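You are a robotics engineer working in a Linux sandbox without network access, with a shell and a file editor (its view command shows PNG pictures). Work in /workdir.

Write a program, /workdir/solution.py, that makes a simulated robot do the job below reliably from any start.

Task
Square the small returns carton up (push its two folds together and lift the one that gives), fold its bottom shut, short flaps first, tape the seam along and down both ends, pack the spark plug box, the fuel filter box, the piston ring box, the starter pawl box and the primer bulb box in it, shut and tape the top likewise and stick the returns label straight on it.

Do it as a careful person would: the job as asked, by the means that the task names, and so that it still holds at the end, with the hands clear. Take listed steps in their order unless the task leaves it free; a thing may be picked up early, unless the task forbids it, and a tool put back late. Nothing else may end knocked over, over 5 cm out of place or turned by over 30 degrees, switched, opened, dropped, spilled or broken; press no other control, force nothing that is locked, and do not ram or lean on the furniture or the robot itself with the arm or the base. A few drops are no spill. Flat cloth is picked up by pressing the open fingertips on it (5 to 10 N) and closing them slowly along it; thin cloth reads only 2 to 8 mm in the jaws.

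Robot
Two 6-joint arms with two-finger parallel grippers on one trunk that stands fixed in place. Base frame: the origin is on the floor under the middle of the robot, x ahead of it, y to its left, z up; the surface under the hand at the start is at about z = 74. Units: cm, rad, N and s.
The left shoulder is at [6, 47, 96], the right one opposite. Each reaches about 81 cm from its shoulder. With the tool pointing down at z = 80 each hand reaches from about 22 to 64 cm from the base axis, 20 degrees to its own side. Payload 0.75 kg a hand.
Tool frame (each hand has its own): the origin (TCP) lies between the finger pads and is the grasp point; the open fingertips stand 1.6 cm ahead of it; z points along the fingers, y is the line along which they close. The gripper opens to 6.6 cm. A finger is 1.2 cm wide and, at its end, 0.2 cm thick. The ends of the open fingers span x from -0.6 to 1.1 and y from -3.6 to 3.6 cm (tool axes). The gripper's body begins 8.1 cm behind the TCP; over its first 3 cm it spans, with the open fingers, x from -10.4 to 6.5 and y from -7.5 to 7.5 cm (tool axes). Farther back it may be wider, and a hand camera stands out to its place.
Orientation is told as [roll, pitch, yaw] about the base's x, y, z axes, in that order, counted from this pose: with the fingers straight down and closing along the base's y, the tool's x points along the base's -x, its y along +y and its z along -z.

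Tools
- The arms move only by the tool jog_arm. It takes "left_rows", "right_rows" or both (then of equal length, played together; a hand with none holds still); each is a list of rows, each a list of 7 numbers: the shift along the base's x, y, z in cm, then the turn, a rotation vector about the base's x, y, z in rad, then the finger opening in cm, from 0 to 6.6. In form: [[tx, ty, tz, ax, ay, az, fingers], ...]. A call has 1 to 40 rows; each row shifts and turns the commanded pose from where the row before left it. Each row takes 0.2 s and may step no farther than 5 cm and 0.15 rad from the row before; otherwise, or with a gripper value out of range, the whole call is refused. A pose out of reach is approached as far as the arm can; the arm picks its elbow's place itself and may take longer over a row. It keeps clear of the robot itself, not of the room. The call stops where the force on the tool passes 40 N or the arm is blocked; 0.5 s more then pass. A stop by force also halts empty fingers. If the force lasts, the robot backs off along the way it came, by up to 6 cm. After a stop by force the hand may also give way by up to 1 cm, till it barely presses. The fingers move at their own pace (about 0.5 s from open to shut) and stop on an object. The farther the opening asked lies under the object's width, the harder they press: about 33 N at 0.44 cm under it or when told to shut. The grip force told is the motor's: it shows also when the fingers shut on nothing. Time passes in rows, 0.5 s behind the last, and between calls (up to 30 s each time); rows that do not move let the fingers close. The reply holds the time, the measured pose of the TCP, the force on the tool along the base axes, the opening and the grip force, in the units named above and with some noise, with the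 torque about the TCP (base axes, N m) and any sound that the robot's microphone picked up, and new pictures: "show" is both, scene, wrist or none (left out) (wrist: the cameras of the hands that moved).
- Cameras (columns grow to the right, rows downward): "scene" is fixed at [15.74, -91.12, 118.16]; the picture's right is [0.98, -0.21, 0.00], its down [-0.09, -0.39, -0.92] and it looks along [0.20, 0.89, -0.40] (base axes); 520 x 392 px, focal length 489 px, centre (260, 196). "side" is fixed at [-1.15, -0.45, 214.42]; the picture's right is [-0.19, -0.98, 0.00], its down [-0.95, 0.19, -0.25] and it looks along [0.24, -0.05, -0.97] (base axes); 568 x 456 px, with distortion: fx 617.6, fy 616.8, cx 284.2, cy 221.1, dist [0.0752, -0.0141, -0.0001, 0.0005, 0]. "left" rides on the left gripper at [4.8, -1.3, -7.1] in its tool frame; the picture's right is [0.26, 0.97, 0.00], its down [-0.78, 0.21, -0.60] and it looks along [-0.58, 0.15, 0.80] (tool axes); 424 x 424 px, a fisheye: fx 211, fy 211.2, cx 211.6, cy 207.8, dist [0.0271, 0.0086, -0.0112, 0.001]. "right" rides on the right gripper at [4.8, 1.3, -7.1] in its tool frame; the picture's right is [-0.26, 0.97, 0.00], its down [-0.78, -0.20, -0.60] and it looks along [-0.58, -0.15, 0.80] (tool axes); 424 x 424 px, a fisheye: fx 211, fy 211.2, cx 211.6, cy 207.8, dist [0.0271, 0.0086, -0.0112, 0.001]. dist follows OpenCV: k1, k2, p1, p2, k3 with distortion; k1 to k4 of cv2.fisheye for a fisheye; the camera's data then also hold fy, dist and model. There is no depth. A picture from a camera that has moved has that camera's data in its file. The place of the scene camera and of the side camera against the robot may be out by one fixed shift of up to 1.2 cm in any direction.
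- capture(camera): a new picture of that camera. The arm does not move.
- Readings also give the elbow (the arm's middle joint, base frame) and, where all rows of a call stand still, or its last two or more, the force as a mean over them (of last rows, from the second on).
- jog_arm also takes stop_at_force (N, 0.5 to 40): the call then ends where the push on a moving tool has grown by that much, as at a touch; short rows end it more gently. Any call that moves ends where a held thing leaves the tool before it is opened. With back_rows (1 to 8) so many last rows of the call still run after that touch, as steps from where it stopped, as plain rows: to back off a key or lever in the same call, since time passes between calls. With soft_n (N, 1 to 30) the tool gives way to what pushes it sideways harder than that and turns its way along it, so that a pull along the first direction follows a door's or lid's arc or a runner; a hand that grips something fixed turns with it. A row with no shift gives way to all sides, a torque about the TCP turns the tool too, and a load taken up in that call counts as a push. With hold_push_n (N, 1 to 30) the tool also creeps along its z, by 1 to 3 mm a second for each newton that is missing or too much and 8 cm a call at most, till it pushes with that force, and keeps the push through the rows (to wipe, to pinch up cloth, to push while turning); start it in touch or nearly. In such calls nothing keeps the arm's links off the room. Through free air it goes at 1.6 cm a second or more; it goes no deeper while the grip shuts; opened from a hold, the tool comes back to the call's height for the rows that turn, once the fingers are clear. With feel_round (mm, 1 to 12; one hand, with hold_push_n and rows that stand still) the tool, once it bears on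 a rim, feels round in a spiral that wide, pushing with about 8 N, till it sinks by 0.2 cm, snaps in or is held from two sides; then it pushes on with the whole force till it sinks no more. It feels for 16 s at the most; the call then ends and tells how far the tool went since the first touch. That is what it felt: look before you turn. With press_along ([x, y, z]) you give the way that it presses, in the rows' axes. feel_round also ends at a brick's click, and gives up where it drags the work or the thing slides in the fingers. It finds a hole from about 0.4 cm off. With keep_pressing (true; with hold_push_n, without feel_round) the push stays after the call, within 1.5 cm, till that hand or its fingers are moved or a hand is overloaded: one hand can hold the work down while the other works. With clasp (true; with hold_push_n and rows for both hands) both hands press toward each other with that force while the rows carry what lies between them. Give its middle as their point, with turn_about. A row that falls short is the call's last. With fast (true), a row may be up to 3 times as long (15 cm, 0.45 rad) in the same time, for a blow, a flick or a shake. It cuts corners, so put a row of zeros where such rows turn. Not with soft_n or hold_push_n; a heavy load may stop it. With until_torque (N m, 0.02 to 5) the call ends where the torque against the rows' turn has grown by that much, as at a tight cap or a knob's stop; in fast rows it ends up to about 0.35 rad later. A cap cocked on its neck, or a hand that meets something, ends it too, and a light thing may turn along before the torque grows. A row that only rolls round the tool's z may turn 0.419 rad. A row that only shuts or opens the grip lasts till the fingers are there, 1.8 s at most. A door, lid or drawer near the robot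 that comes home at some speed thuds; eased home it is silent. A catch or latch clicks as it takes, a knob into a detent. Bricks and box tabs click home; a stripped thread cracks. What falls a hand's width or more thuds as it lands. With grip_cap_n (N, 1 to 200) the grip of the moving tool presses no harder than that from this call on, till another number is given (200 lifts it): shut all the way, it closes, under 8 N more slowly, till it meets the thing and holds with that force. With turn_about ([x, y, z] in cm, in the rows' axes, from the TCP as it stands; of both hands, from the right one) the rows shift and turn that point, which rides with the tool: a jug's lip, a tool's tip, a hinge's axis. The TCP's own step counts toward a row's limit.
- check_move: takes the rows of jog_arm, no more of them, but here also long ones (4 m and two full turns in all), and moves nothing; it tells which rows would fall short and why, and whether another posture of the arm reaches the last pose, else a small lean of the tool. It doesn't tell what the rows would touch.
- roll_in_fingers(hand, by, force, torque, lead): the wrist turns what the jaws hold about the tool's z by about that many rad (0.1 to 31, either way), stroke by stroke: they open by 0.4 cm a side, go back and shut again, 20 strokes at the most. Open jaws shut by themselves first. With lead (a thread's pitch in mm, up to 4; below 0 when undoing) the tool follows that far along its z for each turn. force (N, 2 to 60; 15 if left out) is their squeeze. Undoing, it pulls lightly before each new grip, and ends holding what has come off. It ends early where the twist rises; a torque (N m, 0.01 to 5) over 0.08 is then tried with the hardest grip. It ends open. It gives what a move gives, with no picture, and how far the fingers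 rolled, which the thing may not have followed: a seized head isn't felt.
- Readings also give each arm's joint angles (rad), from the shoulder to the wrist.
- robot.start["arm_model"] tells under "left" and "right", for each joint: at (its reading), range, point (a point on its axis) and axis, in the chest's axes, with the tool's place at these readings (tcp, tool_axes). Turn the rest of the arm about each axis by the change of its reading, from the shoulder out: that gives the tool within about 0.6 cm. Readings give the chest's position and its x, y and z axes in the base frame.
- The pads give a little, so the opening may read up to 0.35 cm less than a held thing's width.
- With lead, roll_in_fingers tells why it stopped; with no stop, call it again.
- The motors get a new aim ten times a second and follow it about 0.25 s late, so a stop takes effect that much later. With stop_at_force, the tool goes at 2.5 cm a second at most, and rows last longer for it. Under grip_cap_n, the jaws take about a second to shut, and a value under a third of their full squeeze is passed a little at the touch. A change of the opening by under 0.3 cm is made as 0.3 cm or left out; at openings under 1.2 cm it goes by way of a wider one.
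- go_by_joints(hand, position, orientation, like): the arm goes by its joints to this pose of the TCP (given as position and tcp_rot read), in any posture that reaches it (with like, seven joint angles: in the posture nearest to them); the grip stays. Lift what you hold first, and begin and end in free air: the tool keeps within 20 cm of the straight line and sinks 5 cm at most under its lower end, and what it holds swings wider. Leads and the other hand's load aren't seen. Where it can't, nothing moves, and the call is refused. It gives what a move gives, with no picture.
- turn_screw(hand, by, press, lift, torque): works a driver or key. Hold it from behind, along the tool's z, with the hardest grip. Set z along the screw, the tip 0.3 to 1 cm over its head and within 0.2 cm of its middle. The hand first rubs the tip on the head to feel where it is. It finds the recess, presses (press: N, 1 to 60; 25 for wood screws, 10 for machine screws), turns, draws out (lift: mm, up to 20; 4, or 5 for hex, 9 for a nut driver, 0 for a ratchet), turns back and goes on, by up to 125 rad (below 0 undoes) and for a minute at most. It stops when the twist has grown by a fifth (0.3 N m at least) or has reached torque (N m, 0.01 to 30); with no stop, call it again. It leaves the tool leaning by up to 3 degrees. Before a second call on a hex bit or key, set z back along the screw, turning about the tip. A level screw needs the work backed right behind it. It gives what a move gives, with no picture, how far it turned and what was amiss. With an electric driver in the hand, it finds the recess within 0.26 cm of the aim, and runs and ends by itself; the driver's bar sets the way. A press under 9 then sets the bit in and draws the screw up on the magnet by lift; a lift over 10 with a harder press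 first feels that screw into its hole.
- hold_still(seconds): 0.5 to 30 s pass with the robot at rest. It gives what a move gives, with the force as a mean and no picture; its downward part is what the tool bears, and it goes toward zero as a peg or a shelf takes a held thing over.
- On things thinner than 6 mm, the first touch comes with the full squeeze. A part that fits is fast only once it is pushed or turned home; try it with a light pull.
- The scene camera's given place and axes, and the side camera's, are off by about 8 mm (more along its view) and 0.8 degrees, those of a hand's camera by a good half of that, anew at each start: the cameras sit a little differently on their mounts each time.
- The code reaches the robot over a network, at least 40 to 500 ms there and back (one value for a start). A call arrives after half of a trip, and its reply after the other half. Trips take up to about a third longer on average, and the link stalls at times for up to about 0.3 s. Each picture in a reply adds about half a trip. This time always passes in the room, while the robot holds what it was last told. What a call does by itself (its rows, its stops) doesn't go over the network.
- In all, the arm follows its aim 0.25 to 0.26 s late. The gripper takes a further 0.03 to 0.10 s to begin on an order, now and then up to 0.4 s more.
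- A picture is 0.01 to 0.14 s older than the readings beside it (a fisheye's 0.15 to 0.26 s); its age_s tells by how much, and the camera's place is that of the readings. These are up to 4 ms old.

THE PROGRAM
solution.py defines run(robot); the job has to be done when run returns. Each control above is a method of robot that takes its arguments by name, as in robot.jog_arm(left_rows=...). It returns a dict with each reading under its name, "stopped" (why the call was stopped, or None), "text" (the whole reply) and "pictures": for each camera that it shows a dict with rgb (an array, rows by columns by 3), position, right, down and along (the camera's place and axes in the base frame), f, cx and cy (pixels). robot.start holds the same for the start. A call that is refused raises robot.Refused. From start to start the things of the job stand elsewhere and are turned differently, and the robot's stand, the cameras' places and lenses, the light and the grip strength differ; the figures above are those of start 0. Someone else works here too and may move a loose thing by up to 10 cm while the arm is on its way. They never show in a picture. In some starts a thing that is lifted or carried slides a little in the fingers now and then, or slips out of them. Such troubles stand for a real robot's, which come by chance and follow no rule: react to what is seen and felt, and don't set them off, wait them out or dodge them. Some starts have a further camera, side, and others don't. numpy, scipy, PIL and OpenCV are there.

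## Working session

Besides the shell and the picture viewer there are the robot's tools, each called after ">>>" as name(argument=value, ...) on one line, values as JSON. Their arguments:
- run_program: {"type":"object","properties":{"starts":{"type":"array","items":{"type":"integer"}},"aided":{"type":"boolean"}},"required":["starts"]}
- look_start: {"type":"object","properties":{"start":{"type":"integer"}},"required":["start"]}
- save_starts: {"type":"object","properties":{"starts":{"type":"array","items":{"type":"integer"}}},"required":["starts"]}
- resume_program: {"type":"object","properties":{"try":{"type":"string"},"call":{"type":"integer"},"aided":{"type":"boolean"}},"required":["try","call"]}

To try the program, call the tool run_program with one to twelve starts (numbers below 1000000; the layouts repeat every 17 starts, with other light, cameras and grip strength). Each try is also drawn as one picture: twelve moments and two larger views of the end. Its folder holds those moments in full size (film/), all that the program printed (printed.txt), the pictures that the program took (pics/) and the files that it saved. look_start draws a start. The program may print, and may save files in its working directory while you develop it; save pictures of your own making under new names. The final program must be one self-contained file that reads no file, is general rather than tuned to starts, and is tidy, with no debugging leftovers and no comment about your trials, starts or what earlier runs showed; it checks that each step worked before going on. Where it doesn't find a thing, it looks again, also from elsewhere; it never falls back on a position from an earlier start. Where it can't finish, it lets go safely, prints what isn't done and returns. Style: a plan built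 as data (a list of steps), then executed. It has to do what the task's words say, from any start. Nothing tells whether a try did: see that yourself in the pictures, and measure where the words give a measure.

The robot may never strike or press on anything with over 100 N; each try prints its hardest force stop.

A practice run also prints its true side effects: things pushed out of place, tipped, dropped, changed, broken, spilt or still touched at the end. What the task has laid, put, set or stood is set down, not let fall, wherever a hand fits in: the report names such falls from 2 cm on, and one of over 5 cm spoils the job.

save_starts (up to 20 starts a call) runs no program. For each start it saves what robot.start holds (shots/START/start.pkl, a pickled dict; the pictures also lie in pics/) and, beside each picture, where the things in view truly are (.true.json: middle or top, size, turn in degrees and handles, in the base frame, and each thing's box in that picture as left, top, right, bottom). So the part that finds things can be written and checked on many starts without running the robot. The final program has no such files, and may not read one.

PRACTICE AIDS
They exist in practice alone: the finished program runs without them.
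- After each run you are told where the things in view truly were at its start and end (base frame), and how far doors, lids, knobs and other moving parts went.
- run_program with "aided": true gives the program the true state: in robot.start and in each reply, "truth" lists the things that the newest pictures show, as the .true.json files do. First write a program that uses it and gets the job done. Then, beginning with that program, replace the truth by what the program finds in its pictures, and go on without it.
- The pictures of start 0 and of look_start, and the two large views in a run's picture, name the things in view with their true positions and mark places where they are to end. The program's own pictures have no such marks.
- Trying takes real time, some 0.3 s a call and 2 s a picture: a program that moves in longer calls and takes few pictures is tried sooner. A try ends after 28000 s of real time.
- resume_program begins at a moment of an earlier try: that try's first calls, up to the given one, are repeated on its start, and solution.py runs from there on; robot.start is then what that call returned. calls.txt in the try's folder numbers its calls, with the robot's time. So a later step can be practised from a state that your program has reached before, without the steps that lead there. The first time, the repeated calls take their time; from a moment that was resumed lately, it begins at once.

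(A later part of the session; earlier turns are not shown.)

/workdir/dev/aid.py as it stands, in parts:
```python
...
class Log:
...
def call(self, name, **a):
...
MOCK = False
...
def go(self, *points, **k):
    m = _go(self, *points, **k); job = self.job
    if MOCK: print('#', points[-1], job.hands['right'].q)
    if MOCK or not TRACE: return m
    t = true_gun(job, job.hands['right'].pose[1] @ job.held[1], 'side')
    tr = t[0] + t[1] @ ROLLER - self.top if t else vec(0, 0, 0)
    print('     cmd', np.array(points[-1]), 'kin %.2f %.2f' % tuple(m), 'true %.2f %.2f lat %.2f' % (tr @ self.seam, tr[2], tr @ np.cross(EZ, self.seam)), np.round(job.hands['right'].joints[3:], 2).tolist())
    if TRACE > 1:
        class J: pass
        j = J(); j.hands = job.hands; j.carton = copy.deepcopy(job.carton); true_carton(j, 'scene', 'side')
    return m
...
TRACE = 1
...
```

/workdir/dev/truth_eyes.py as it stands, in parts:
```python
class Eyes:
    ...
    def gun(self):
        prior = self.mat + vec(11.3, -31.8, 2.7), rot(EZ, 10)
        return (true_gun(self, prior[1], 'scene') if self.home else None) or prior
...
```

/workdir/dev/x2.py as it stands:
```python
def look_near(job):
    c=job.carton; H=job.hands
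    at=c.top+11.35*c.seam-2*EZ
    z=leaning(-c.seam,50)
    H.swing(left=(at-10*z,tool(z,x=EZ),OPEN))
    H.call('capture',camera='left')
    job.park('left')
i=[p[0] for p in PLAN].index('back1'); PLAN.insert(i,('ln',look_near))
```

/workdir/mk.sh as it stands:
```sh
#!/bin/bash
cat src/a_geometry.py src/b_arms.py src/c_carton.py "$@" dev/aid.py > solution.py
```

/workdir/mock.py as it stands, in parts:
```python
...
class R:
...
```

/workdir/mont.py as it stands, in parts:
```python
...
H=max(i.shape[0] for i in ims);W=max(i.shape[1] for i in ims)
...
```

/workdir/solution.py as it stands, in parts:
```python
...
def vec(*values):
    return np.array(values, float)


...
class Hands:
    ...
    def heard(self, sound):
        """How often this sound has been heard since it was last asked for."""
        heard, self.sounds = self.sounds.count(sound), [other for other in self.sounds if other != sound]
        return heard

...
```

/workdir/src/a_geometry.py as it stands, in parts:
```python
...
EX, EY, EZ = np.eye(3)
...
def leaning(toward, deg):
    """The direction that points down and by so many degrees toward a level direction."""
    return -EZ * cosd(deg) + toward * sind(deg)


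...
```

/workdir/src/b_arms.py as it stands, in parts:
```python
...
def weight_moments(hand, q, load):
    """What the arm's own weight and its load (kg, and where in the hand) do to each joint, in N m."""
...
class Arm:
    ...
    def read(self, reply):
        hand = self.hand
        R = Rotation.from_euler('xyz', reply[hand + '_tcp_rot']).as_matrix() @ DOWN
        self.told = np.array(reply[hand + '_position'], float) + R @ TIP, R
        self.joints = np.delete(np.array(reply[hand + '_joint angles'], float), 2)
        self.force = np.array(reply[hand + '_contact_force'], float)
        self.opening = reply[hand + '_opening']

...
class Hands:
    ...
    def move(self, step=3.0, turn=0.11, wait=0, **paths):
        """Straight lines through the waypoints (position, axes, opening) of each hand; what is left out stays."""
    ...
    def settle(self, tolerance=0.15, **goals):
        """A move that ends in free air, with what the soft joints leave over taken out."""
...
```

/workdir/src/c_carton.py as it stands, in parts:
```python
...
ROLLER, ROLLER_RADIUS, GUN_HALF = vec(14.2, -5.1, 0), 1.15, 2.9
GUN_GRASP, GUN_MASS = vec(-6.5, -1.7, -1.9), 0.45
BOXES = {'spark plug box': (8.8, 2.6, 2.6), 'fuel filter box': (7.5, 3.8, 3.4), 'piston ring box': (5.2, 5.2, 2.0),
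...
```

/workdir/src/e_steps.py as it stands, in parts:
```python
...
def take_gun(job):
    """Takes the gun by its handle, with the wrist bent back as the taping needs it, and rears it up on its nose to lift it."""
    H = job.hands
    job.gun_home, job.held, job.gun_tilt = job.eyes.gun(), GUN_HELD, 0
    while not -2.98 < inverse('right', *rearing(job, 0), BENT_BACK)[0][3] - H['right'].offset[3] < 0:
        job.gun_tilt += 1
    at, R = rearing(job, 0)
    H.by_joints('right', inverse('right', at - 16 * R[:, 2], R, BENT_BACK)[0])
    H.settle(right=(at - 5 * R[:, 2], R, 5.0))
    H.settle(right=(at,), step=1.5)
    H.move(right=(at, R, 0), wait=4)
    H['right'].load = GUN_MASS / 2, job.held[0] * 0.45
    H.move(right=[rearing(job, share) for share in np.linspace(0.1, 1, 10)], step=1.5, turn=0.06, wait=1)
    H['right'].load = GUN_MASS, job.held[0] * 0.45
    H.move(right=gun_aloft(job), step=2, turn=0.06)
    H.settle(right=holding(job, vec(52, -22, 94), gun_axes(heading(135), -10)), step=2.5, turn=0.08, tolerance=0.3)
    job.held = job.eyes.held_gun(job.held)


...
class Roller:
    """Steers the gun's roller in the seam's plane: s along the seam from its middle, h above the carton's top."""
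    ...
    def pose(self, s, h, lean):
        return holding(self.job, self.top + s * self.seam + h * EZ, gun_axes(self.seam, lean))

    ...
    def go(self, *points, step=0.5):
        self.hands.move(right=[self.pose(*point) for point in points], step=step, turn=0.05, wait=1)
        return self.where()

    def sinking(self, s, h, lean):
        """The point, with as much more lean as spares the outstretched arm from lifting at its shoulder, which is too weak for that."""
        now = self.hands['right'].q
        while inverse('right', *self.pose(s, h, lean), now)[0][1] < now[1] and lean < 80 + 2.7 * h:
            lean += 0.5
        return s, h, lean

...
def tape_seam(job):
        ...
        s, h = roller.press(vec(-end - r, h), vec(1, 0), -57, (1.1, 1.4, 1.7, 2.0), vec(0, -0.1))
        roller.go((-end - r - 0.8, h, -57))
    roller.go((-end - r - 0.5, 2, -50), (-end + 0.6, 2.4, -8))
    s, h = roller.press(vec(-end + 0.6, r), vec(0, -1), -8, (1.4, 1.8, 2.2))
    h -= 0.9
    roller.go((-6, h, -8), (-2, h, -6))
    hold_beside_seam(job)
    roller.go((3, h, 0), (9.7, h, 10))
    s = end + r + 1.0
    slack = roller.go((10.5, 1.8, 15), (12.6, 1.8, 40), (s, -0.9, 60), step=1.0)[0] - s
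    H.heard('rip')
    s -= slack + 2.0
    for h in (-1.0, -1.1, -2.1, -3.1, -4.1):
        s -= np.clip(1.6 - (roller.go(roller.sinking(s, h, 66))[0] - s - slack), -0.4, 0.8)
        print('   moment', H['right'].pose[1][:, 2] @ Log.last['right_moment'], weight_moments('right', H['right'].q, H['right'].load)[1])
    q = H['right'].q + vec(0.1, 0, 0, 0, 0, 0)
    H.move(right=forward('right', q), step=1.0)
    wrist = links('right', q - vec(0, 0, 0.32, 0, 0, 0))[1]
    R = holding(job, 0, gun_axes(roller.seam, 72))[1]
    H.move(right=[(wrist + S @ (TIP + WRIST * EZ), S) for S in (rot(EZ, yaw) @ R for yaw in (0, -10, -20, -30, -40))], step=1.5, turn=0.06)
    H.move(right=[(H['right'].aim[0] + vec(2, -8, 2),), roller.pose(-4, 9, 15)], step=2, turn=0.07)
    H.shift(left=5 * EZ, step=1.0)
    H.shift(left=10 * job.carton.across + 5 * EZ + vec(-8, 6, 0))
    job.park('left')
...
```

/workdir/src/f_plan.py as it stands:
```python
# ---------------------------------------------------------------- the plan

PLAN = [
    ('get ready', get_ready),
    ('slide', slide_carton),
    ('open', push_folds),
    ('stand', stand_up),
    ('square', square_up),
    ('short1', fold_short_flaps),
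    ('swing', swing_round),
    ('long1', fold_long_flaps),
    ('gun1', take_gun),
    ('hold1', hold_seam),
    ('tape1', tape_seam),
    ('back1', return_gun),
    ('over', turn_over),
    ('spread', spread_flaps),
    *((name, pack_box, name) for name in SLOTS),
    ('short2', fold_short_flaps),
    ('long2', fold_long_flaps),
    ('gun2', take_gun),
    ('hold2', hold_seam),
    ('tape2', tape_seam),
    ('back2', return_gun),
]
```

```bash
cd /workdir && sed -n '/^#133/,/^#147/p' runs/046_start0/printed.txt | cut -c1-170; python mont.py 46 2 1 '*_left@-1:100,0,360,200'
```

```text
#133 r[ 33.9   5.4 115.6] e[ 0.6 -0.9  2.6] r3 lag0.8 F[ 1 -3  6] o2.17  heard: rip, rip, rip, rip, rip
     cmd [ 9.7 -1.1 10. ] kin 8.89 1.37 true 9.18 1.16 lat -0.42 [1.16, -0.61, -1.25]
#135 r[ 19.8  21.3 105.8] e[ 0.4 -0.4  0.3] r2 lag2.3 F[ 0 -9 -5] o2.17  heard: rip
     cmd [13.5 -0.9 60. ] kin 13.48 -1.17 true 13.69 -1.17 lat 0.83 [1.46, -0.89, -2.37]
#137 r[ 19.9  21.1 103.8] e[ 0.2 -0.2  0.2] r3 lag1.7 F[-2  4 -2] o2.18  
     cmd [11.5 -1.  66. ] kin 11.96 -1.68 true 12.41 -2.04 lat 0.74 [1.41, -0.9, -2.38]
   moment 0.8297195890677568 12.426815980443376
#139 r[ 19.9  21.  102.9] e[-0.  -0.1  0.2] r3 lag1.8 F[-2  3 -2] o2.24  
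     cmd [10.7 -1.1 68.5] kin 11.40 -1.94 true 12.43 -3.06 lat 0.92 [1.38, -0.9, -2.38]
   moment 0.8956658184824673 12.394257187655855
#141 r[ 19.9  20.6 101.5] e[-0.4 -0.1  0.1] r3 lag2.0 F[-2  4 -3] o2.30  heard: snap, rip
     cmd [ 9.9 -2.1 69.5] kin 10.84 -3.07 true 12.50 -5.08 lat 1.14 [1.35, -0.91, -2.34]
   moment 0.9375854909010641 12.323765818353097
#143 r[ 20.2  20.2 100.3] e[-0.5 -0.   0.1] r3 lag2.0 F[-2  5 -2] o2.37  
     cmd [ 9.3 -3.1 70. ] kin 10.23 -3.98 true 12.49 -6.80 lat 1.10 [1.32, -0.92, -2.3]
   moment 1.0069503963960709 12.261295088958974
#145 r[20.7 19.6 99.9] e[-0.5  0.   0.4] r3 lag4.7 F[-2 13 -6] o2.42  
     cmd [ 8.6 -4.1 69. ] kin 9.70 -4.78 true 12.29 -7.97 lat 1.01 [1.28, -0.92, -2.24]
   moment 1.086113977137257 12.154956765906416
#147 r[ 15.   20.6 100.2] e[ 0.4 -0.2  0.7] r2 lag2.7 F[ 0 -4 -3] o2.43  
(400, 520, 3)
```

View /workdir/view/a.png

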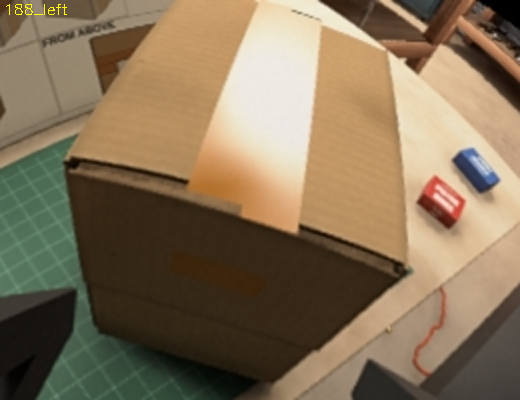

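```bash
cd /workdir
python - <<'E'
s=open('src/e_steps.py').read()
s=s.replace("    H.settle(right=(at - 5 * R[:, 2], R, 5.0))\n    H.settle(right=(at,), step=1.5)\n    H.move(right=(at, R, 0), wait=4)",
"    H.call('capture', camera='right')\n    H.settle(right=(at - 6 * R[:, 2], R, 4.2))\n    H.call('capture', camera='right')\n    H.settle(right=(at - 0.6 * R[:, 2],), step=1.5)\n    H.call('capture', camera='right')\n    H.move(right=(at,), wait=1)\n    H.move(right=(at, R, 0), wait=4)\n    H.call('capture', camera='right')\n    print(Log.last['right_gripper_force'])")
s=s.replace("(s, -0.9, 60), step","(s, -0.9, 68), step").replace("roller.sinking(s, h, 66)","roller.sinking(s, h, 72)").replace("lean < 80 + 2.7 * h","lean < 82 + 2.7 * h")
s=s.replace("        print('   moment', H['right'].pose[1][:, 2] @ Log.last['right_moment'], weight_moments('right', H['right'].q, H['right'].load)[1])\n","")
s=s.replace("np.clip(1.6 - (roller","np.clip(1.3 - (roller").replace("s -= slack + 2.0","s -= slack + 1.8")
open('src/e_steps.py','w').write(s)
s=open('dev/aid.py').read()
s=s.replace("np.round(job.hands['right'].joints[3:], 2).tolist())","'Mz %.2f sh %.1f' % (mz, weight_moments('right', job.hands['right'].q, job.hands['right'].load)[1]))").replace("    if MOCK or not TRACE: return m\n","    if MOCK or not TRACE: return m\n    mz = job.hands['right'].pose[1][:, 2] @ Log.last['right_moment']\n")
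open('dev/aid.py','w').write(s)
E
sed -i 's/GUN_GRASP, GUN_MASS = vec(-6.5, -1.7, -1.9)/GUN_GRASP, GUN_MASS = vec(-6.0, -1.7, -2.7)/' src/c_carton.py
sed -i 's/self.mat + vec(11.3, -31.8, 2.7)/self.mat + vec(12.1, -31.6, 2.7)/' dev/truth_eyes.py
./mk.sh dev/truth_eyes.py src/e_steps.py src/f_plan.py dev/x2.py; MATX=42.1 python mock.py - | grep -vE '^#' | cut -c1-200 | head -16
```

```text
== get ready {}
== slide {}
== open {}
== stand {}
== square {}
== short1 {}
== swing {}
== long1 {}
0
== gun1 {}
== hold1 {}
== tape1 {}
== ln {}
== back1 {}
== over {}
== spread {}
```

>>> resume_program(try="033_start0", call=84, aided=true)

```text
start 0: the program ran to its end; ended at 397 s after 95 calls; force stops 0; side effects: none; picture: runs/047_start0/film.png
truly, at the start (base frame, cm): spark plug box middle [31.5, 33.1, 75.3], turned 164.0 degrees; small returns carton inside top [40.7, 3.6, 82.0], turned -96.0 degrees; fuel filter box middle [41.8, 29.2, 75.7], turned -172.0 degrees; piston ring box middle [31.1, -32.0, 75.0], turned -162.0 degrees; starter pawl box middle [32.7, -45.3, 75.2], turned -3.0 degrees; primer bulb box middle [44.4, -26.8, 75.6], turned -94.0 degrees; returns label middle [57.4, 33.2, 81.5], turned -53.0 degrees; small returns carton left bottom flap middle [37.0, 7.5, 75.0], turned to 0.0 degrees (shut 90.0, open 0.0); small returns carton back bottom flap middle [34.8, -10.9, 75.3], turned to 0.0 degrees (shut 90.0, open 0.0); small returns carton left wall middle [45.4, 6.7, 75.0], turned to 2.0 degrees (shut 90.0, open 0.0); small returns carton right bottom flap middle [34.8, -14.4, 74.6], turned to -0.0 degrees (shut 90.0, open 0.0); small returns carton front bottom flap middle [36.2, 4.0, 74.4], turned to 0.0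 degrees (shut 90.0, open 0.0); small returns carton back wall middle [43.6, -11.8, 75.3], turned to 178.0 degrees (shut 90.0, open 0.0); small returns carton right wall middle [43.3, -15.3, 74.6], turned to 2.0 degrees (shut 90.0, open 0.0); small returns carton left top flap middle [53.9, 5.8, 75.0], turned to 0.0 degrees (shut 90.0, open 0.0); label feeder middle [59.5, 34.8, 77.7], turned -53.0 degrees
truly, at the end (base frame, cm): small returns carton middle [32.3, -7.3, 86.8], turned -48.0 degrees; spark plug box middle [31.5, 33.1, 75.3], turned 164.0 degrees; small returns carton inside top [38.0, -2.2, 91.3], turned -48.0 degrees; fuel filter box middle [41.8, 29.2, 75.7], turned -172.0 degrees; piston ring box middle [31.1, -32.0, 75.0], turned -162.0 degrees; starter pawl box middle [32.7, -45.3, 75.2], turned -3.0 degrees; primer bulb box middle [44.4, -26.8, 75.6], turned -94.0 degrees; returns label middle [57.4, 33.2, 81.5], turned -53.0 degrees; small returns carton front bottom flap middle [35.1, -4.8, 91.9], turned to 90.2 degrees (shut 90.0, open 0.0); small returns carton left wall middle [30.8, 5.9, 86.8], turned to 87.4 degrees (shut 90.0, open 0.0); small returns carton right bottom flap middle [43.2, -7.8, 91.5], turned to 90.1 degrees (shut 90.0, open 0.0); small returns carton left bottom flap middle [33.2, 2.9, 91.3], turned to 92.7 degrees (shut 90.0, open 0.0); small returns carton right wall middle [45.7, -10.8, 86.8], turned to 87.4 degrees (shut 90.0, open 0.0); small returns carton front top flap middle [32.3, -7.3, 78.0], turned to 1.2 degrees (shut 90.0, open 0.0); small returns carton back bottom flap middle [41.3, -0.1, 91.9], turned to 90.3 degrees (shut 90.0, open 0.0); small returns carton left top flap middle [30.8, 5.9, 78.4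], turned to 0.0 degrees (shut 90.0, open 0.0)
truly, parts that move: small returns carton left bottom flap turns from 90 (shut) to 0 (open) degrees: 0 at the start, 0 to 92.8 on the way, 92.7 at the end; small returns carton back bottom flap turns from 90 (shut) to 0 (open) degrees: 0 at the start, 0 to 90.3 on the way, 90.3 at the end; small returns carton left wall turns from 90 (shut) to 0 (open) degrees: 2 at the start, 2 to 87.7 on the way, 87.4 at the end; small returns carton right bottom flap turns from 90 (shut) to 0 (open) degrees: -0 at the start, -0 to 90.1 on the way, 90.1 at the end; small returns carton front bottom flap turns from 90 (shut) to 0 (open) degrees: 0 at the start, 0 to 90.3 on the way, 90.2 at the end; small returns carton back wall turns from 90 (shut) to 0 (open) degrees: 178 at the start, 92.3 to 178 on the way, 92.6 at the end; small returns carton right wall turns from 90 (shut) to 0 (open) degrees: 2 at the start, 2 to 87.7 on the way, 87.4 at the end; small returns carton left top flap turns from 90 (shut) to 0 (open) degrees: 0 at the start, 0 to 0 on the way, 0 at the end
md [ 9.7 -1.1 10. ] kin 9.63 0.86 true 10.16 1.13 lat 0.38 Mz -0.06 sh 9.8
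#144 r[ 19.6  22.6 102.5] e[ 0.2 -0.2 -0.2] r3 lag2.5 F[ 0 -9 -4] o2.17  
     cmd [13.5 -0.9 68. ] kin 13.78 -1.89 true 14.53 -1.57 lat 1.29 Mz 0.34 sh 12.8
#146 r[ 20.1  22.  100. ] e[ 0.2 -0.2 -0.4] r2 lag1.9 F[-2 -2 -3] o2.17  
     cmd [11.4 -1.  75. ] kin 11.54 -2.12 true 12.32 -1.83 lat 1.23 Mz 0.59 sh 12.7
#148 r[19.7 21.9 99.3] e[-0.5 -0.  -0.1] r3 lag1.8 F[-2  4 -2] o2.18  
     cmd [10.6 -1.1 77.5] kin 11.38 -2.27 true 12.41 -2.29 lat 1.64 Mz 0.78 sh 12.7
#150 r[20.3 21.2 98.5] e[-0.6  0.  -0.3] r3 lag5.1 F[-3 11 -6] o2.24  
     cmd [ 9.8 -2.1 76.5] kin 10.72 -3.44 true 12.65 -4.34 lat 3.80 Mz 0.75 sh 12.5
#152 r[20.8 20.5 98.6] e[-0.8  0.1  0. ] r4 lag4.8 F[-3 12 -7] o2.24  
     cmd [ 9.1 -3.1 74. ] kin 10.29 -4.14 true 12.80 -5.14 lat 4.95 Mz 0.77 sh 12.4
#154 r[21.  20.  98.4] e[-1.1  0.1  0.1] r4 lag4.7 F[-3 13 -6] o2.24  
     cmd [ 8.7 -4.1 72. ] kin 10.22 -5.20 true 12.90 -6.32 lat 5.10 Mz 0.93 sh 12.3
#156 r[15.4 20.9 98.7] e[ 0.1 -0.2  0.5] r3 lag2.5 F[ 0 -7 -3] o2.24  heard: snap
#157 r[ 21.5   8.7 107.1] e[ 0.2  0.1 -0.1] r2 lag1.7 F[ 0  3 -2] o2.24  
#158 r[ 42.1  -2.5 122. ] e[ 0.2 -0.2 -0.1] r2 lag4.1 F[ 1  1 -6] o2.20  
#159 l[41.9  1.3 95.2] e[-0.2 -0.1  0.1] r1 lag3.5 F[ 0  0 -3] o6.60  
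#160 l[ 41.4  13.9 100.2] e[-0.1 -0.1  0.1] r1 lag2.4 F[ 7 -3  0] o6.60  
#161 l[ 26.7  29.9 103. ] e[-0.3 -0.1 -0. ] r1 lag0.9 F[ 4 -3  2] o6.60  
== tape1: call 162 t353
#163 l[25.5 11.9 96.5] e[0.2 0.1 0.1] r1 lag0.4 F[0 1 1] o6.60  
#165 l[ 26.5  29.5 103.3] e[-0.5 -0.5  0.3] r2 lag1.2 F[ 1 -1 -2] o6.60  
== ln: call 166 t367
#167 r[ 59.6 -25.5 113.6] e[ 0.1 -0.2 -0.1] r1 lag1.9 F[-5 -1 -4] o2.18  
   held [20.7  4.  -3.2] [-4.3 -0.4  0.4]
#169 r[ 61.7 -30.2 105. ] e[ 0.2 -0.3  0. ] r1 lag1.7 F[-6  1 -4] o2.18  
#170 r[ 61.3 -29.9 104.7] e[-0.2  0.1 -0.2] r1 lag3.6 F[ 6  0 -6] o2.18  
#171 r[ 61.5 -30.  105.2] e[-0.  -0.1  0.2] r0 lag4.1 F[ 1  0 -7] o2.18  
#172 r[ 59.4 -30.6  95.9] e[0.1 0.1 0.3] r1 lag1.5 F[-5  0 -2] o2.18  
#173 r[ 59.4 -30.8  94.2] e[ 0.1 -0.1  0.5] r0 lag1.4 F[-1  0 -2] o2.18  
#174 r[ 48.2 -32.9  74.9] e[0.3 0.1 0.5] r2 lag0.3 F[1 0 0] o2.17  
#175 r[ 48.2 -32.9  74.8] e[0.3 0.1 0.5] r2 lag0.3 F[2 0 0] o2.17  
#176 r[ 48.1 -33.   74.6] e[0.1 0.1 0.3] r1 lag0.4 F[0 1 1] o4.97  
#177 r[ 48.1 -35.5  90.5] e[-0.2  0.1  0.4] r1 lag2.1 F[ 0  0 -3] o4.97  
#178 r[ 26.8 -30.  103.1] e[-0.2  0.   0.1] r1 lag0.6 F[3 2 2] o4.97  
== back1: call 179 t397
```

```bash
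cd /workdir && sed -n '1,/^#144/p' runs/047_start0/printed.txt | cut -c1-150 | grep -E 'cmd|held|heard|^[0-9]|#9'; python mont.py 47 1.2 3 '*_right' '*_left@-1'
```

```text
#90 r[ 48.8 -34.2  80.8] e[0.2 0.  0.2] r1 lag2.1 F[ 3  0 -2] o4.19  
#92 r[ 49.  -33.6  75.5] e[0.4 0.1 0.3] r1 lag0.3 F[1 0 1] o4.19  
#93 r[ 48.5 -33.7  75.2] e[-0.1 -0.  -0. ] r0 lag0.3 F[0 0 1] o4.19  
#95 r[ 48.4 -33.7  74.6] e[-0.2 -0.   0. ] r0 lag0.3 F[0 0 2] o4.19  
#96 r[ 48.4 -33.7  74.5] e[-0.2 -0.  -0.1] r0 lag0.4 F[ 0 -1  5] o2.17  
33.0
#98 r[ 58.8 -31.   92.9] e[-0.2 -0.   0.1] r0 lag0.7 F[1 0 1] o2.17  
#99 r[ 58.8 -31.   92.9] e[-0.2 -0.   0.1] r0 lag0.7 F[0 0 1] o2.17  
   held [20.7  3.7 -3. ] [-4.2 -0.7 -0.5]
     cmd [-13.3  -3.8 -57. ] kin -13.42 -3.77 true -13.28 -4.36 lat 0.25 Mz -0.30 sh 10.0
#116 r[ 61.5 -24.5  95.6] e[ 0.6 -1.2  0.1] r2 lag3.7 F[ 8 -3 -6] o2.17  heard: rip
     cmd [-11.4  -4.4 -57. ] kin -12.68 -4.42 true -12.68 -5.22 lat -0.01 Mz -0.57 sh 9.9
     cmd [-13.3  -4.4 -57. ] kin -13.38 -4.25 true -13.41 -5.12 lat 0.01 Mz -0.27 sh 10.1
     cmd [-13.3  -1.8 -57. ] kin -13.46 -1.70 true -13.58 -2.73 lat -0.13 Mz -0.28 sh 10.0
#122 r[ 61.5 -24.5  97.6] e[ 0.6 -1.2  0.1] r1 lag3.7 F[ 9 -4 -6] o2.17  heard: rip
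     cmd [-11.4  -2.4 -57. ] kin -12.69 -2.48 true -12.70 -3.29 lat -0.07 Mz -0.58 sh 9.8
     cmd [-13.3  -2.4 -57. ] kin -13.55 -2.31 true -13.65 -3.19 lat 0.01 Mz -0.24 sh 10.0
     cmd [-13.3   0.1 -57. ] kin -13.70 0.14 true -13.82 -0.90 lat 0.00 Mz -0.26 sh 9.9
#128 r[ 61.5 -24.5  99.4] e[ 0.6 -1.2  0.1] r1 lag3.7 F[ 8 -3 -6] o2.18  heard: rip
     cmd [-11.4  -0.5 -57. ] kin -12.68 -0.51 true -12.76 -1.39 lat -0.15 Mz -0.61 sh 9.7
     cmd [-13.3  -0.5 -57. ] kin -13.52 -0.51 true -13.60 -1.50 lat -0.06 Mz -0.22 sh 9.9
     cmd [-10.8   2.4  -8. ] kin -10.50 2.44 true -11.05 2.23 lat -0.41 Mz 0.03 sh 8.4
#135 r[ 52.2 -13.8 113.1] e[ 0.1 -0.3  1.4] r3 lag0.6 F[ 2 -2  7] o2.17  heard: rip
     cmd [-10.8  -0.2  -8. ] kin -10.54 1.22 true -10.94 1.08 lat -0.16 Mz 0.06 sh 8.5
#137 r[ 46.2  -7.  112.8] e[ 0.5 -0.6  1.8] r4 lag0.7 F[-3 -4  3] o2.18  heard: rip, rip, rip
     cmd [-2.  -1.1 -6. ] kin -1.54 0.94 true -1.17 1.13 lat 0.09 Mz 0.42 sh 8.5
#142 r[ 34.4   6.1 114.1] e[ 0.4 -0.5  2.1] r3 lag0.7 F[ 0 -6  5] o2.17  heard: rip, rip, rip, rip, rip
     cmd [ 9.7 -1.1 10. ] kin 9.63 0.86 true 10.16 1.13 lat 0.38 Mz -0.06 sh 9.8
(1018, 1527, 3)
```

View /workdir/view/a.png

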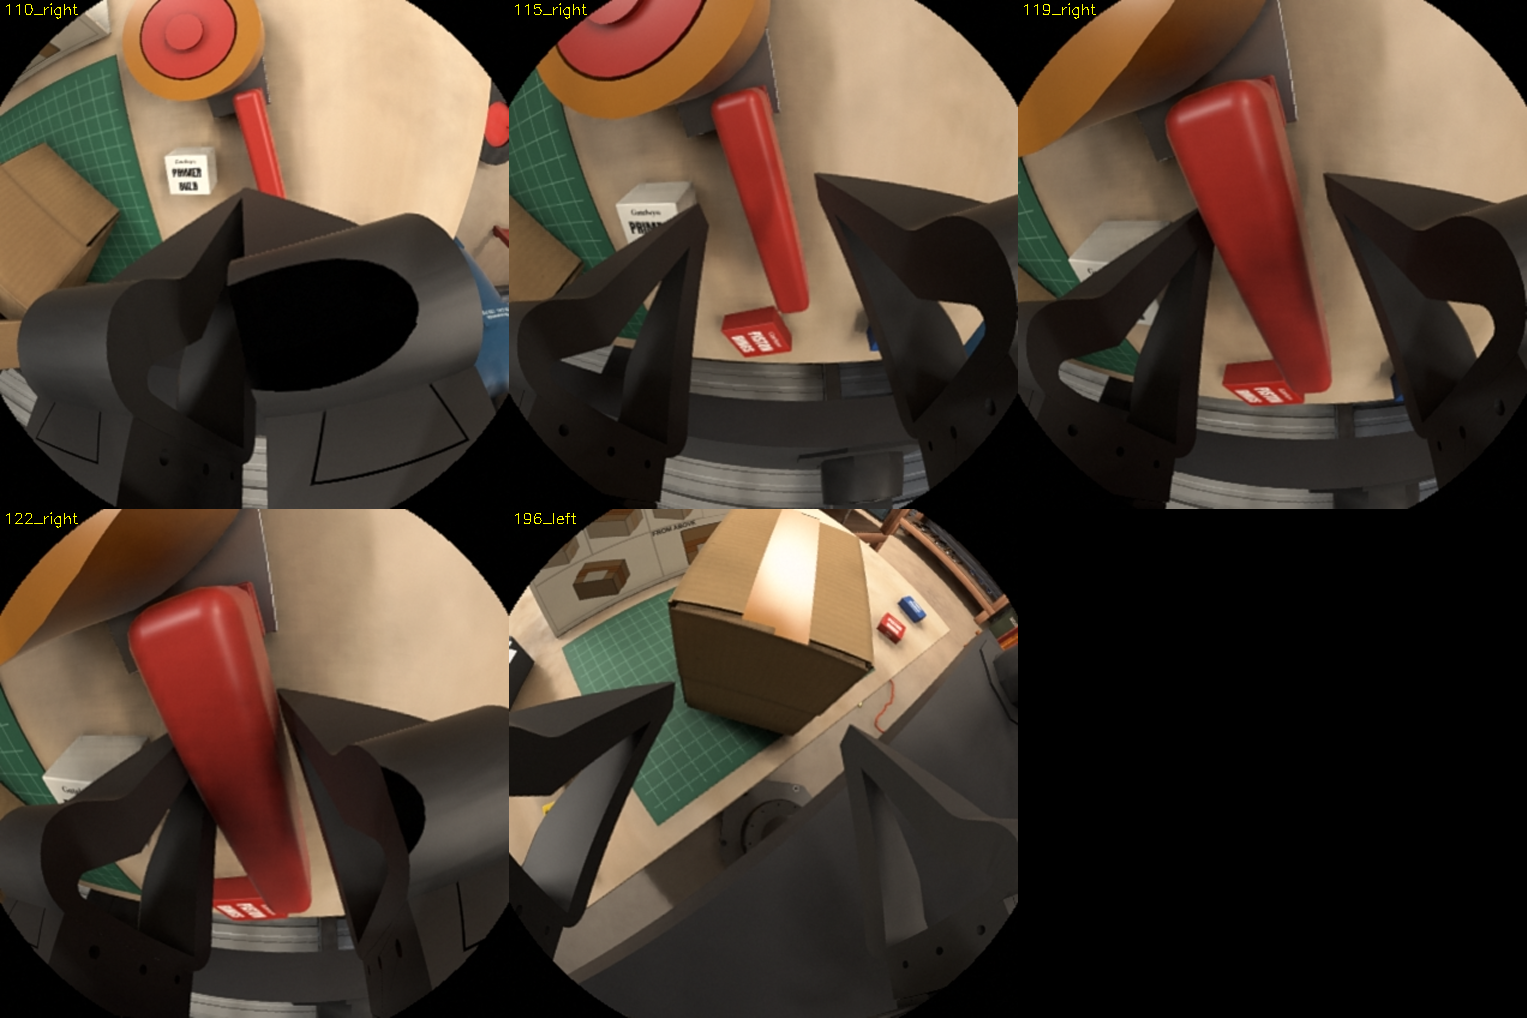

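```bash
cd /workdir && python - <<'E'
s=open('src/e_steps.py').read()
s=s.replace("    H.call('capture', camera='right')\n","").replace("    print(Log.last['right_gripper_force'])\n","")
a=s.index("    s = end + r + 1.0"); b=s.index("    q = H['right'].q + vec(0.1")
s=s[:a]+'''    s = end + r + 0.8
    slack = roller.go((10.5, 1.8, 15), (12.6, 1.8, 40), (s, 0.6, 66), step=1.0) - (s, 0.6)
    H.heard('rip')
    s -= slack[0] + 1.5
    for h in (-0.75, -0.8, -0.9, -1.9, -2.9, -3.9):
        s -= np.clip(1.1 - (roller.go(roller.sinking(s, h - slack[1], 70))[0] - s - slack[0]), -0.4, 0.5)
'''+s[b:]
open('src/e_steps.py','w').write(s)
E
./mk.sh dev/truth_eyes.py src/e_steps.py src/f_plan.py dev/x2.py; sed -i "s/^STOP = .*/STOP = 'ln'/" dev/aid.py solution.py; grep -E '^==' runs/047_start0/printed.txt; python mont.py 26 1 2 'film/1[01]*'
```

```text
== gun1: call 106 t257
== hold1: call 110 t264
== tape1: call 162 t353
== ln: call 166 t367
== back1: call 179 t397
(400, 1280, 3)
```

View /workdir/view/a.png

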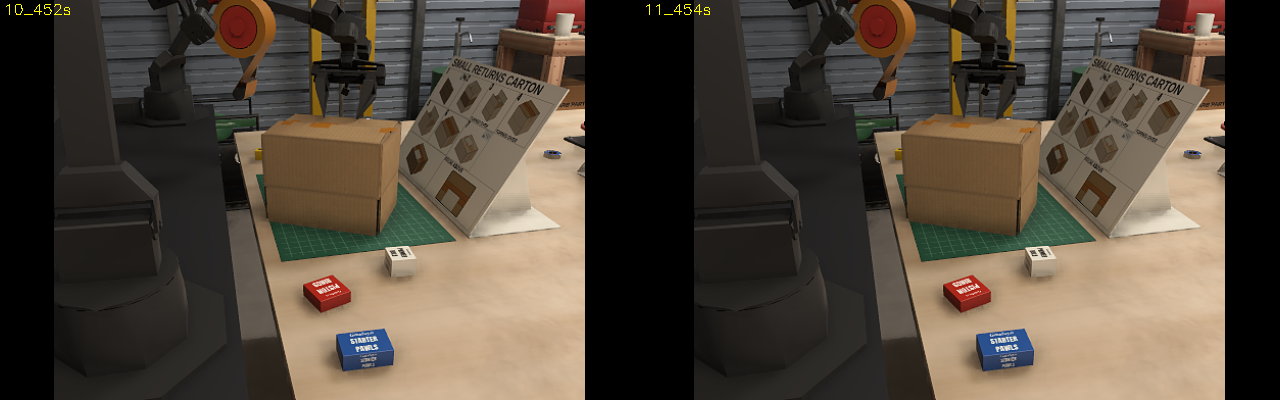

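>>> resume_program(try="047_start0", call=110, aided=true)

```text
start 0: the program ran to its end; ended at 370 s after 63 calls; force stops 0; side effects: rt gun is still touched; picture: runs/048_start0/film.png
truly, at the start (base frame, cm): spark plug box middle [31.5, 33.1, 75.3], turned 164.0 degrees; small returns carton inside top [40.7, 3.6, 82.0], turned -96.0 degrees; fuel filter box middle [41.8, 29.2, 75.7], turned -172.0 degrees; piston ring box middle [31.1, -32.0, 75.0], turned -162.0 degrees; starter pawl box middle [32.7, -45.3, 75.2], turned -3.0 degrees; primer bulb box middle [44.4, -26.8, 75.6], turned -94.0 degrees; returns label middle [57.4, 33.2, 81.5], turned -53.0 degrees; small returns carton left bottom flap middle [37.0, 7.5, 75.0], turned to 0.0 degrees (shut 90.0, open 0.0); small returns carton back bottom flap middle [34.8, -10.9, 75.3], turned to 0.0 degrees (shut 90.0, open 0.0); small returns carton left wall middle [45.4, 6.7, 75.0], turned to 2.0 degrees (shut 90.0, open 0.0); small returns carton right bottom flap middle [34.8, -14.4, 74.6], turned to -0.0 degrees (shut 90.0, open 0.0); small returns carton front bottom flap middle [36.2, 4.0, 74.4], turned to 0.0 degrees (shut 90.0, open 0.0); small returns carton back wall middle [43.6, -11.8, 75.3], turned to 178.0 degrees (shut 90.0, open 0.0); small returns carton right wall middle [43.3, -15.3, 74.6], turned to 2.0 degrees (shut 90.0, open 0.0); small returns carton left top flap middle [53.9, 5.8, 75.0], turned to 0.0 degrees (shut 90.0, open 0.0); label feeder middle [59.5, 34.8, 77.7], turned -53.0 degrees
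truly, at the end (base frame, cm): small returns carton middle [32.3, -7.3, 86.8], turned -48.0 degrees; spark plug box middle [31.5, 33.1, 75.3], turned 164.0 degrees; small returns carton inside top [38.0, -2.2, 91.3], turned -48.0 degrees; fuel filter box middle [41.8, 29.2, 75.7], turned -172.0 degrees; piston ring box middle [31.1, -32.0, 75.0], turned -162.0 degrees; starter pawl box middle [32.7, -45.3, 75.2], turned -3.0 degrees; primer bulb box middle [44.4, -26.8, 75.6], turned -94.0 degrees; returns label middle [57.4, 33.2, 81.5], turned -53.0 degrees; red tape gun middle [41.0, -6.2, 116.9], turned -48.0 degrees; small returns carton left wall middle [30.8, 5.9, 86.8], turned to 87.4 degrees (shut 90.0, open 0.0); small returns carton left bottom flap middle [33.2, 2.9, 91.3], turned to 92.7 degrees (shut 90.0, open 0.0); small returns carton back bottom flap middle [41.3, -0.1, 91.9], turned to 90.3 degrees (shut 90.0, open 0.0); small returns carton front bottom flap middle [35.1, -4.8, 91.9], turned to 90.2 degrees (shut 90.0, open 0.0); small returns carton right bottom flap middle [43.2, -7.8, 91.5], turned to 90.1 degrees (shut 90.0, open 0.0); small returns carton left top flap middle [30.8, 5.9, 78.4], turned to 0.0 degrees (shut 90.0, open 0.0); small returns carton back wall middle [44.1, 2.4, 86.8], turned to 92.6 degrees (shut 90.0, open 0.0)
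truly, parts that move: small returns carton left bottom flap turns from 90 (shut) to 0 (open) degrees: 0 at the start, 0 to 92.8 on the way, 92.7 at the end; small returns carton back bottom flap turns from 90 (shut) to 0 (open) degrees: 0 at the start, 0 to 90.4 on the way, 90.3 at the end; small returns carton left wall turns from 90 (shut) to 0 (open) degrees: 2 at the start, 2 to 87.7 on the way, 87.4 at the end; small returns carton right bottom flap turns from 90 (shut) to 0 (open) degrees: -0 at the start, -0 to 90.1 on the way, 90.1 at the end; small returns carton front bottom flap turns from 90 (shut) to 0 (open) degrees: 0 at the start, 0 to 90.3 on the way, 90.2 at the end; small returns carton back wall turns from 90 (shut) to 0 (open) degrees: 178 at the start, 92.3 to 178 on the way, 92.6 at the end; small returns carton right wall turns from 90 (shut) to 0 (open) degrees: 2 at the start, 2 to 87.7 on the way, 87.4 at the end; small returns carton left top flap turns from 90 (shut) to 0 (open) degrees: 0 at the start, 0 to 0 on the way, 0 at the end
at -1.04 Mz 0.04 sh 8.4
#140 r[ 51.9 -13.7 113.2] e[-0.2 -0.2  1.6] r2 lag0.9 F[ 1 -1  8] o2.17  heard: rip
     cmd [-10.8  -0.2  -8. ] kin -10.61 1.26 true -10.92 1.11 lat -0.63 Mz 0.17 sh 8.5
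#142 r[ 45.8  -6.7 113. ] e[ 0.1 -0.2  1.9] r4 lag0.6 F[-2 -2  5] o2.17  heard: rip, rip, rip
     cmd [-2.  -1.1 -6. ] kin -1.43 0.92 true -0.92 1.13 lat 0.05 Mz 0.62 sh 8.5
#144 l[33.4  2.9 95. ] e[ 0.  -0.  -0.1] r0 lag2.9 F[ 0 -1 -4] o6.60  
#145 l[42.2  1.5 94.3] e[0.1 0.1 0.4] r1 lag1.1 F[-7  6 -2] o6.60  
#146 l[42.   0.9 92.8] e[-0.1 -0.5  2.6] r3 lag1.5 F[ 4 -3 19] o6.58  
#147 r[ 34.1   6.1 114.1] e[ 0.1 -0.5  2.1] r3 lag0.8 F[ 0 -5  6] o2.17  heard: rip, rip, rip, rip, rip, rip
     cmd [ 9.7 -1.1 10. ] kin 9.29 0.86 true 9.65 1.11 lat 0.61 Mz -0.17 sh 9.8
#149 r[ 19.5  22.2 104.7] e[-0.3 -0.1 -0.1] r1 lag2.3 F[ 0 -9 -3] o2.17  
     cmd [13.3  0.6 66. ] kin 13.63 0.16 true 14.39 0.42 lat 1.39 Mz 0.39 sh 12.7
#151 r[ 20.2  21.5 101.8] e[-0.2 -0.2 -0.6] r1 lag2.0 F[-1 -3 -3] o2.17  
     cmd [11.5 -0.3 71. ] kin 11.61 -1.16 true 12.35 -0.83 lat 1.47 Mz 0.50 sh 12.6
#153 r[ 19.9  21.5 101.6] e[-0.5 -0.1 -0.1] r2 lag1.6 F[-2  4 -3] o2.17  
     cmd [11.  -0.4 73. ] kin 11.50 -1.00 true 12.37 -0.90 lat 1.51 Mz 0.64 sh 12.6
#155 r[ 19.7  21.5 100.9] e[-0.9  0.  -0.2] r2 lag1.8 F[-2  2 -3] o2.18  
     cmd [10.5 -0.5 74.5] kin 11.33 -1.20 true 12.41 -1.38 lat 2.00 Mz 0.69 sh 12.5
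#157 r[19.7 21.2 99.9] e[-1.2  0.1 -0.2] r2 lag1.9 F[-2  3 -2] o2.20  
     cmd [10.  -1.5 74.5] kin 11.14 -2.20 true 12.53 -2.72 lat 2.45 Mz 0.81 sh 12.5
#159 r[20.1 20.9 99. ] e[-1.1  0.1 -0.3] r2 lag2.0 F[-3  6 -2] o2.22  
     cmd [ 9.7 -2.5 74. ] kin 10.81 -3.38 true 12.71 -4.28 lat 3.76 Mz 0.82 sh 12.5
#161 r[20.3 20.6 98.2] e[-1.2  0.1 -0.4] r2 lag3.3 F[-2  8 -4] o2.24  
     cmd [ 9.4 -3.5 73. ] kin 10.55 -4.34 true 12.76 -5.41 lat 4.49 Mz 0.79 sh 12.4
#163 r[14.5 21.5 98.6] e[-0.2 -0.1  0.1] r1 lag2.8 F[ 1 -5 -4] o2.24  heard: snap
#164 r[ 20.4   9.  107.5] e[-0.2  0.1 -0.2] r1 lag1.7 F[-1 -2 -3] o2.24  
#165 r[ 41.7  -2.2 121.9] e[-0.2  0.  -0.2] r1 lag4.0 F[ 1  1 -6] o2.20  
#166 l[41.9  1.3 95.3] e[-0.2 -0.1  0.1] r1 lag3.4 F[-1 -1 -2] o6.60  
#167 l[ 41.4  14.  100.4] e[-0.1 -0.   0.2] r1 lag2.2 F[ 6 -3  1] o6.60  
#168 l[ 26.7  29.9 102.9] e[-0.3 -0.1 -0.1] r1 lag0.9 F[ 4 -2  2] o6.60  
== tape1: call 169 t356
#170 l[25.5 11.9 96.5] e[ 0.3  0.  -0. ] r1 lag0.5 F[0 1 0] o6.60  
#172 l[ 26.2  29.4 103.3] e[-0.8 -0.6  0.3] r2 lag1.3 F[ 0 -2 -2] o6.60  
== ln: call 173 t370
```

```bash
cd /workdir && ls runs/048_start0/pics | grep png | tr '\n' ' '; python mont.py 48 2.2 3 '*_side@-8~:170,130,390,370'
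```

```text
142_side.png 144_side.png 146_side.png 148_side.png 150_side.png 152_side.png 154_side.png 156_side.png 159_side.png 161_side.png 163_side.png 165_side.png 169_side.png 171_side.png 173_side.png 179_side.png 181_side.png 183_side.png 185_side.png 187_side.png 189_side.png 191_side.png 193_side.png 204_left.png (1584, 1452, 3)
```

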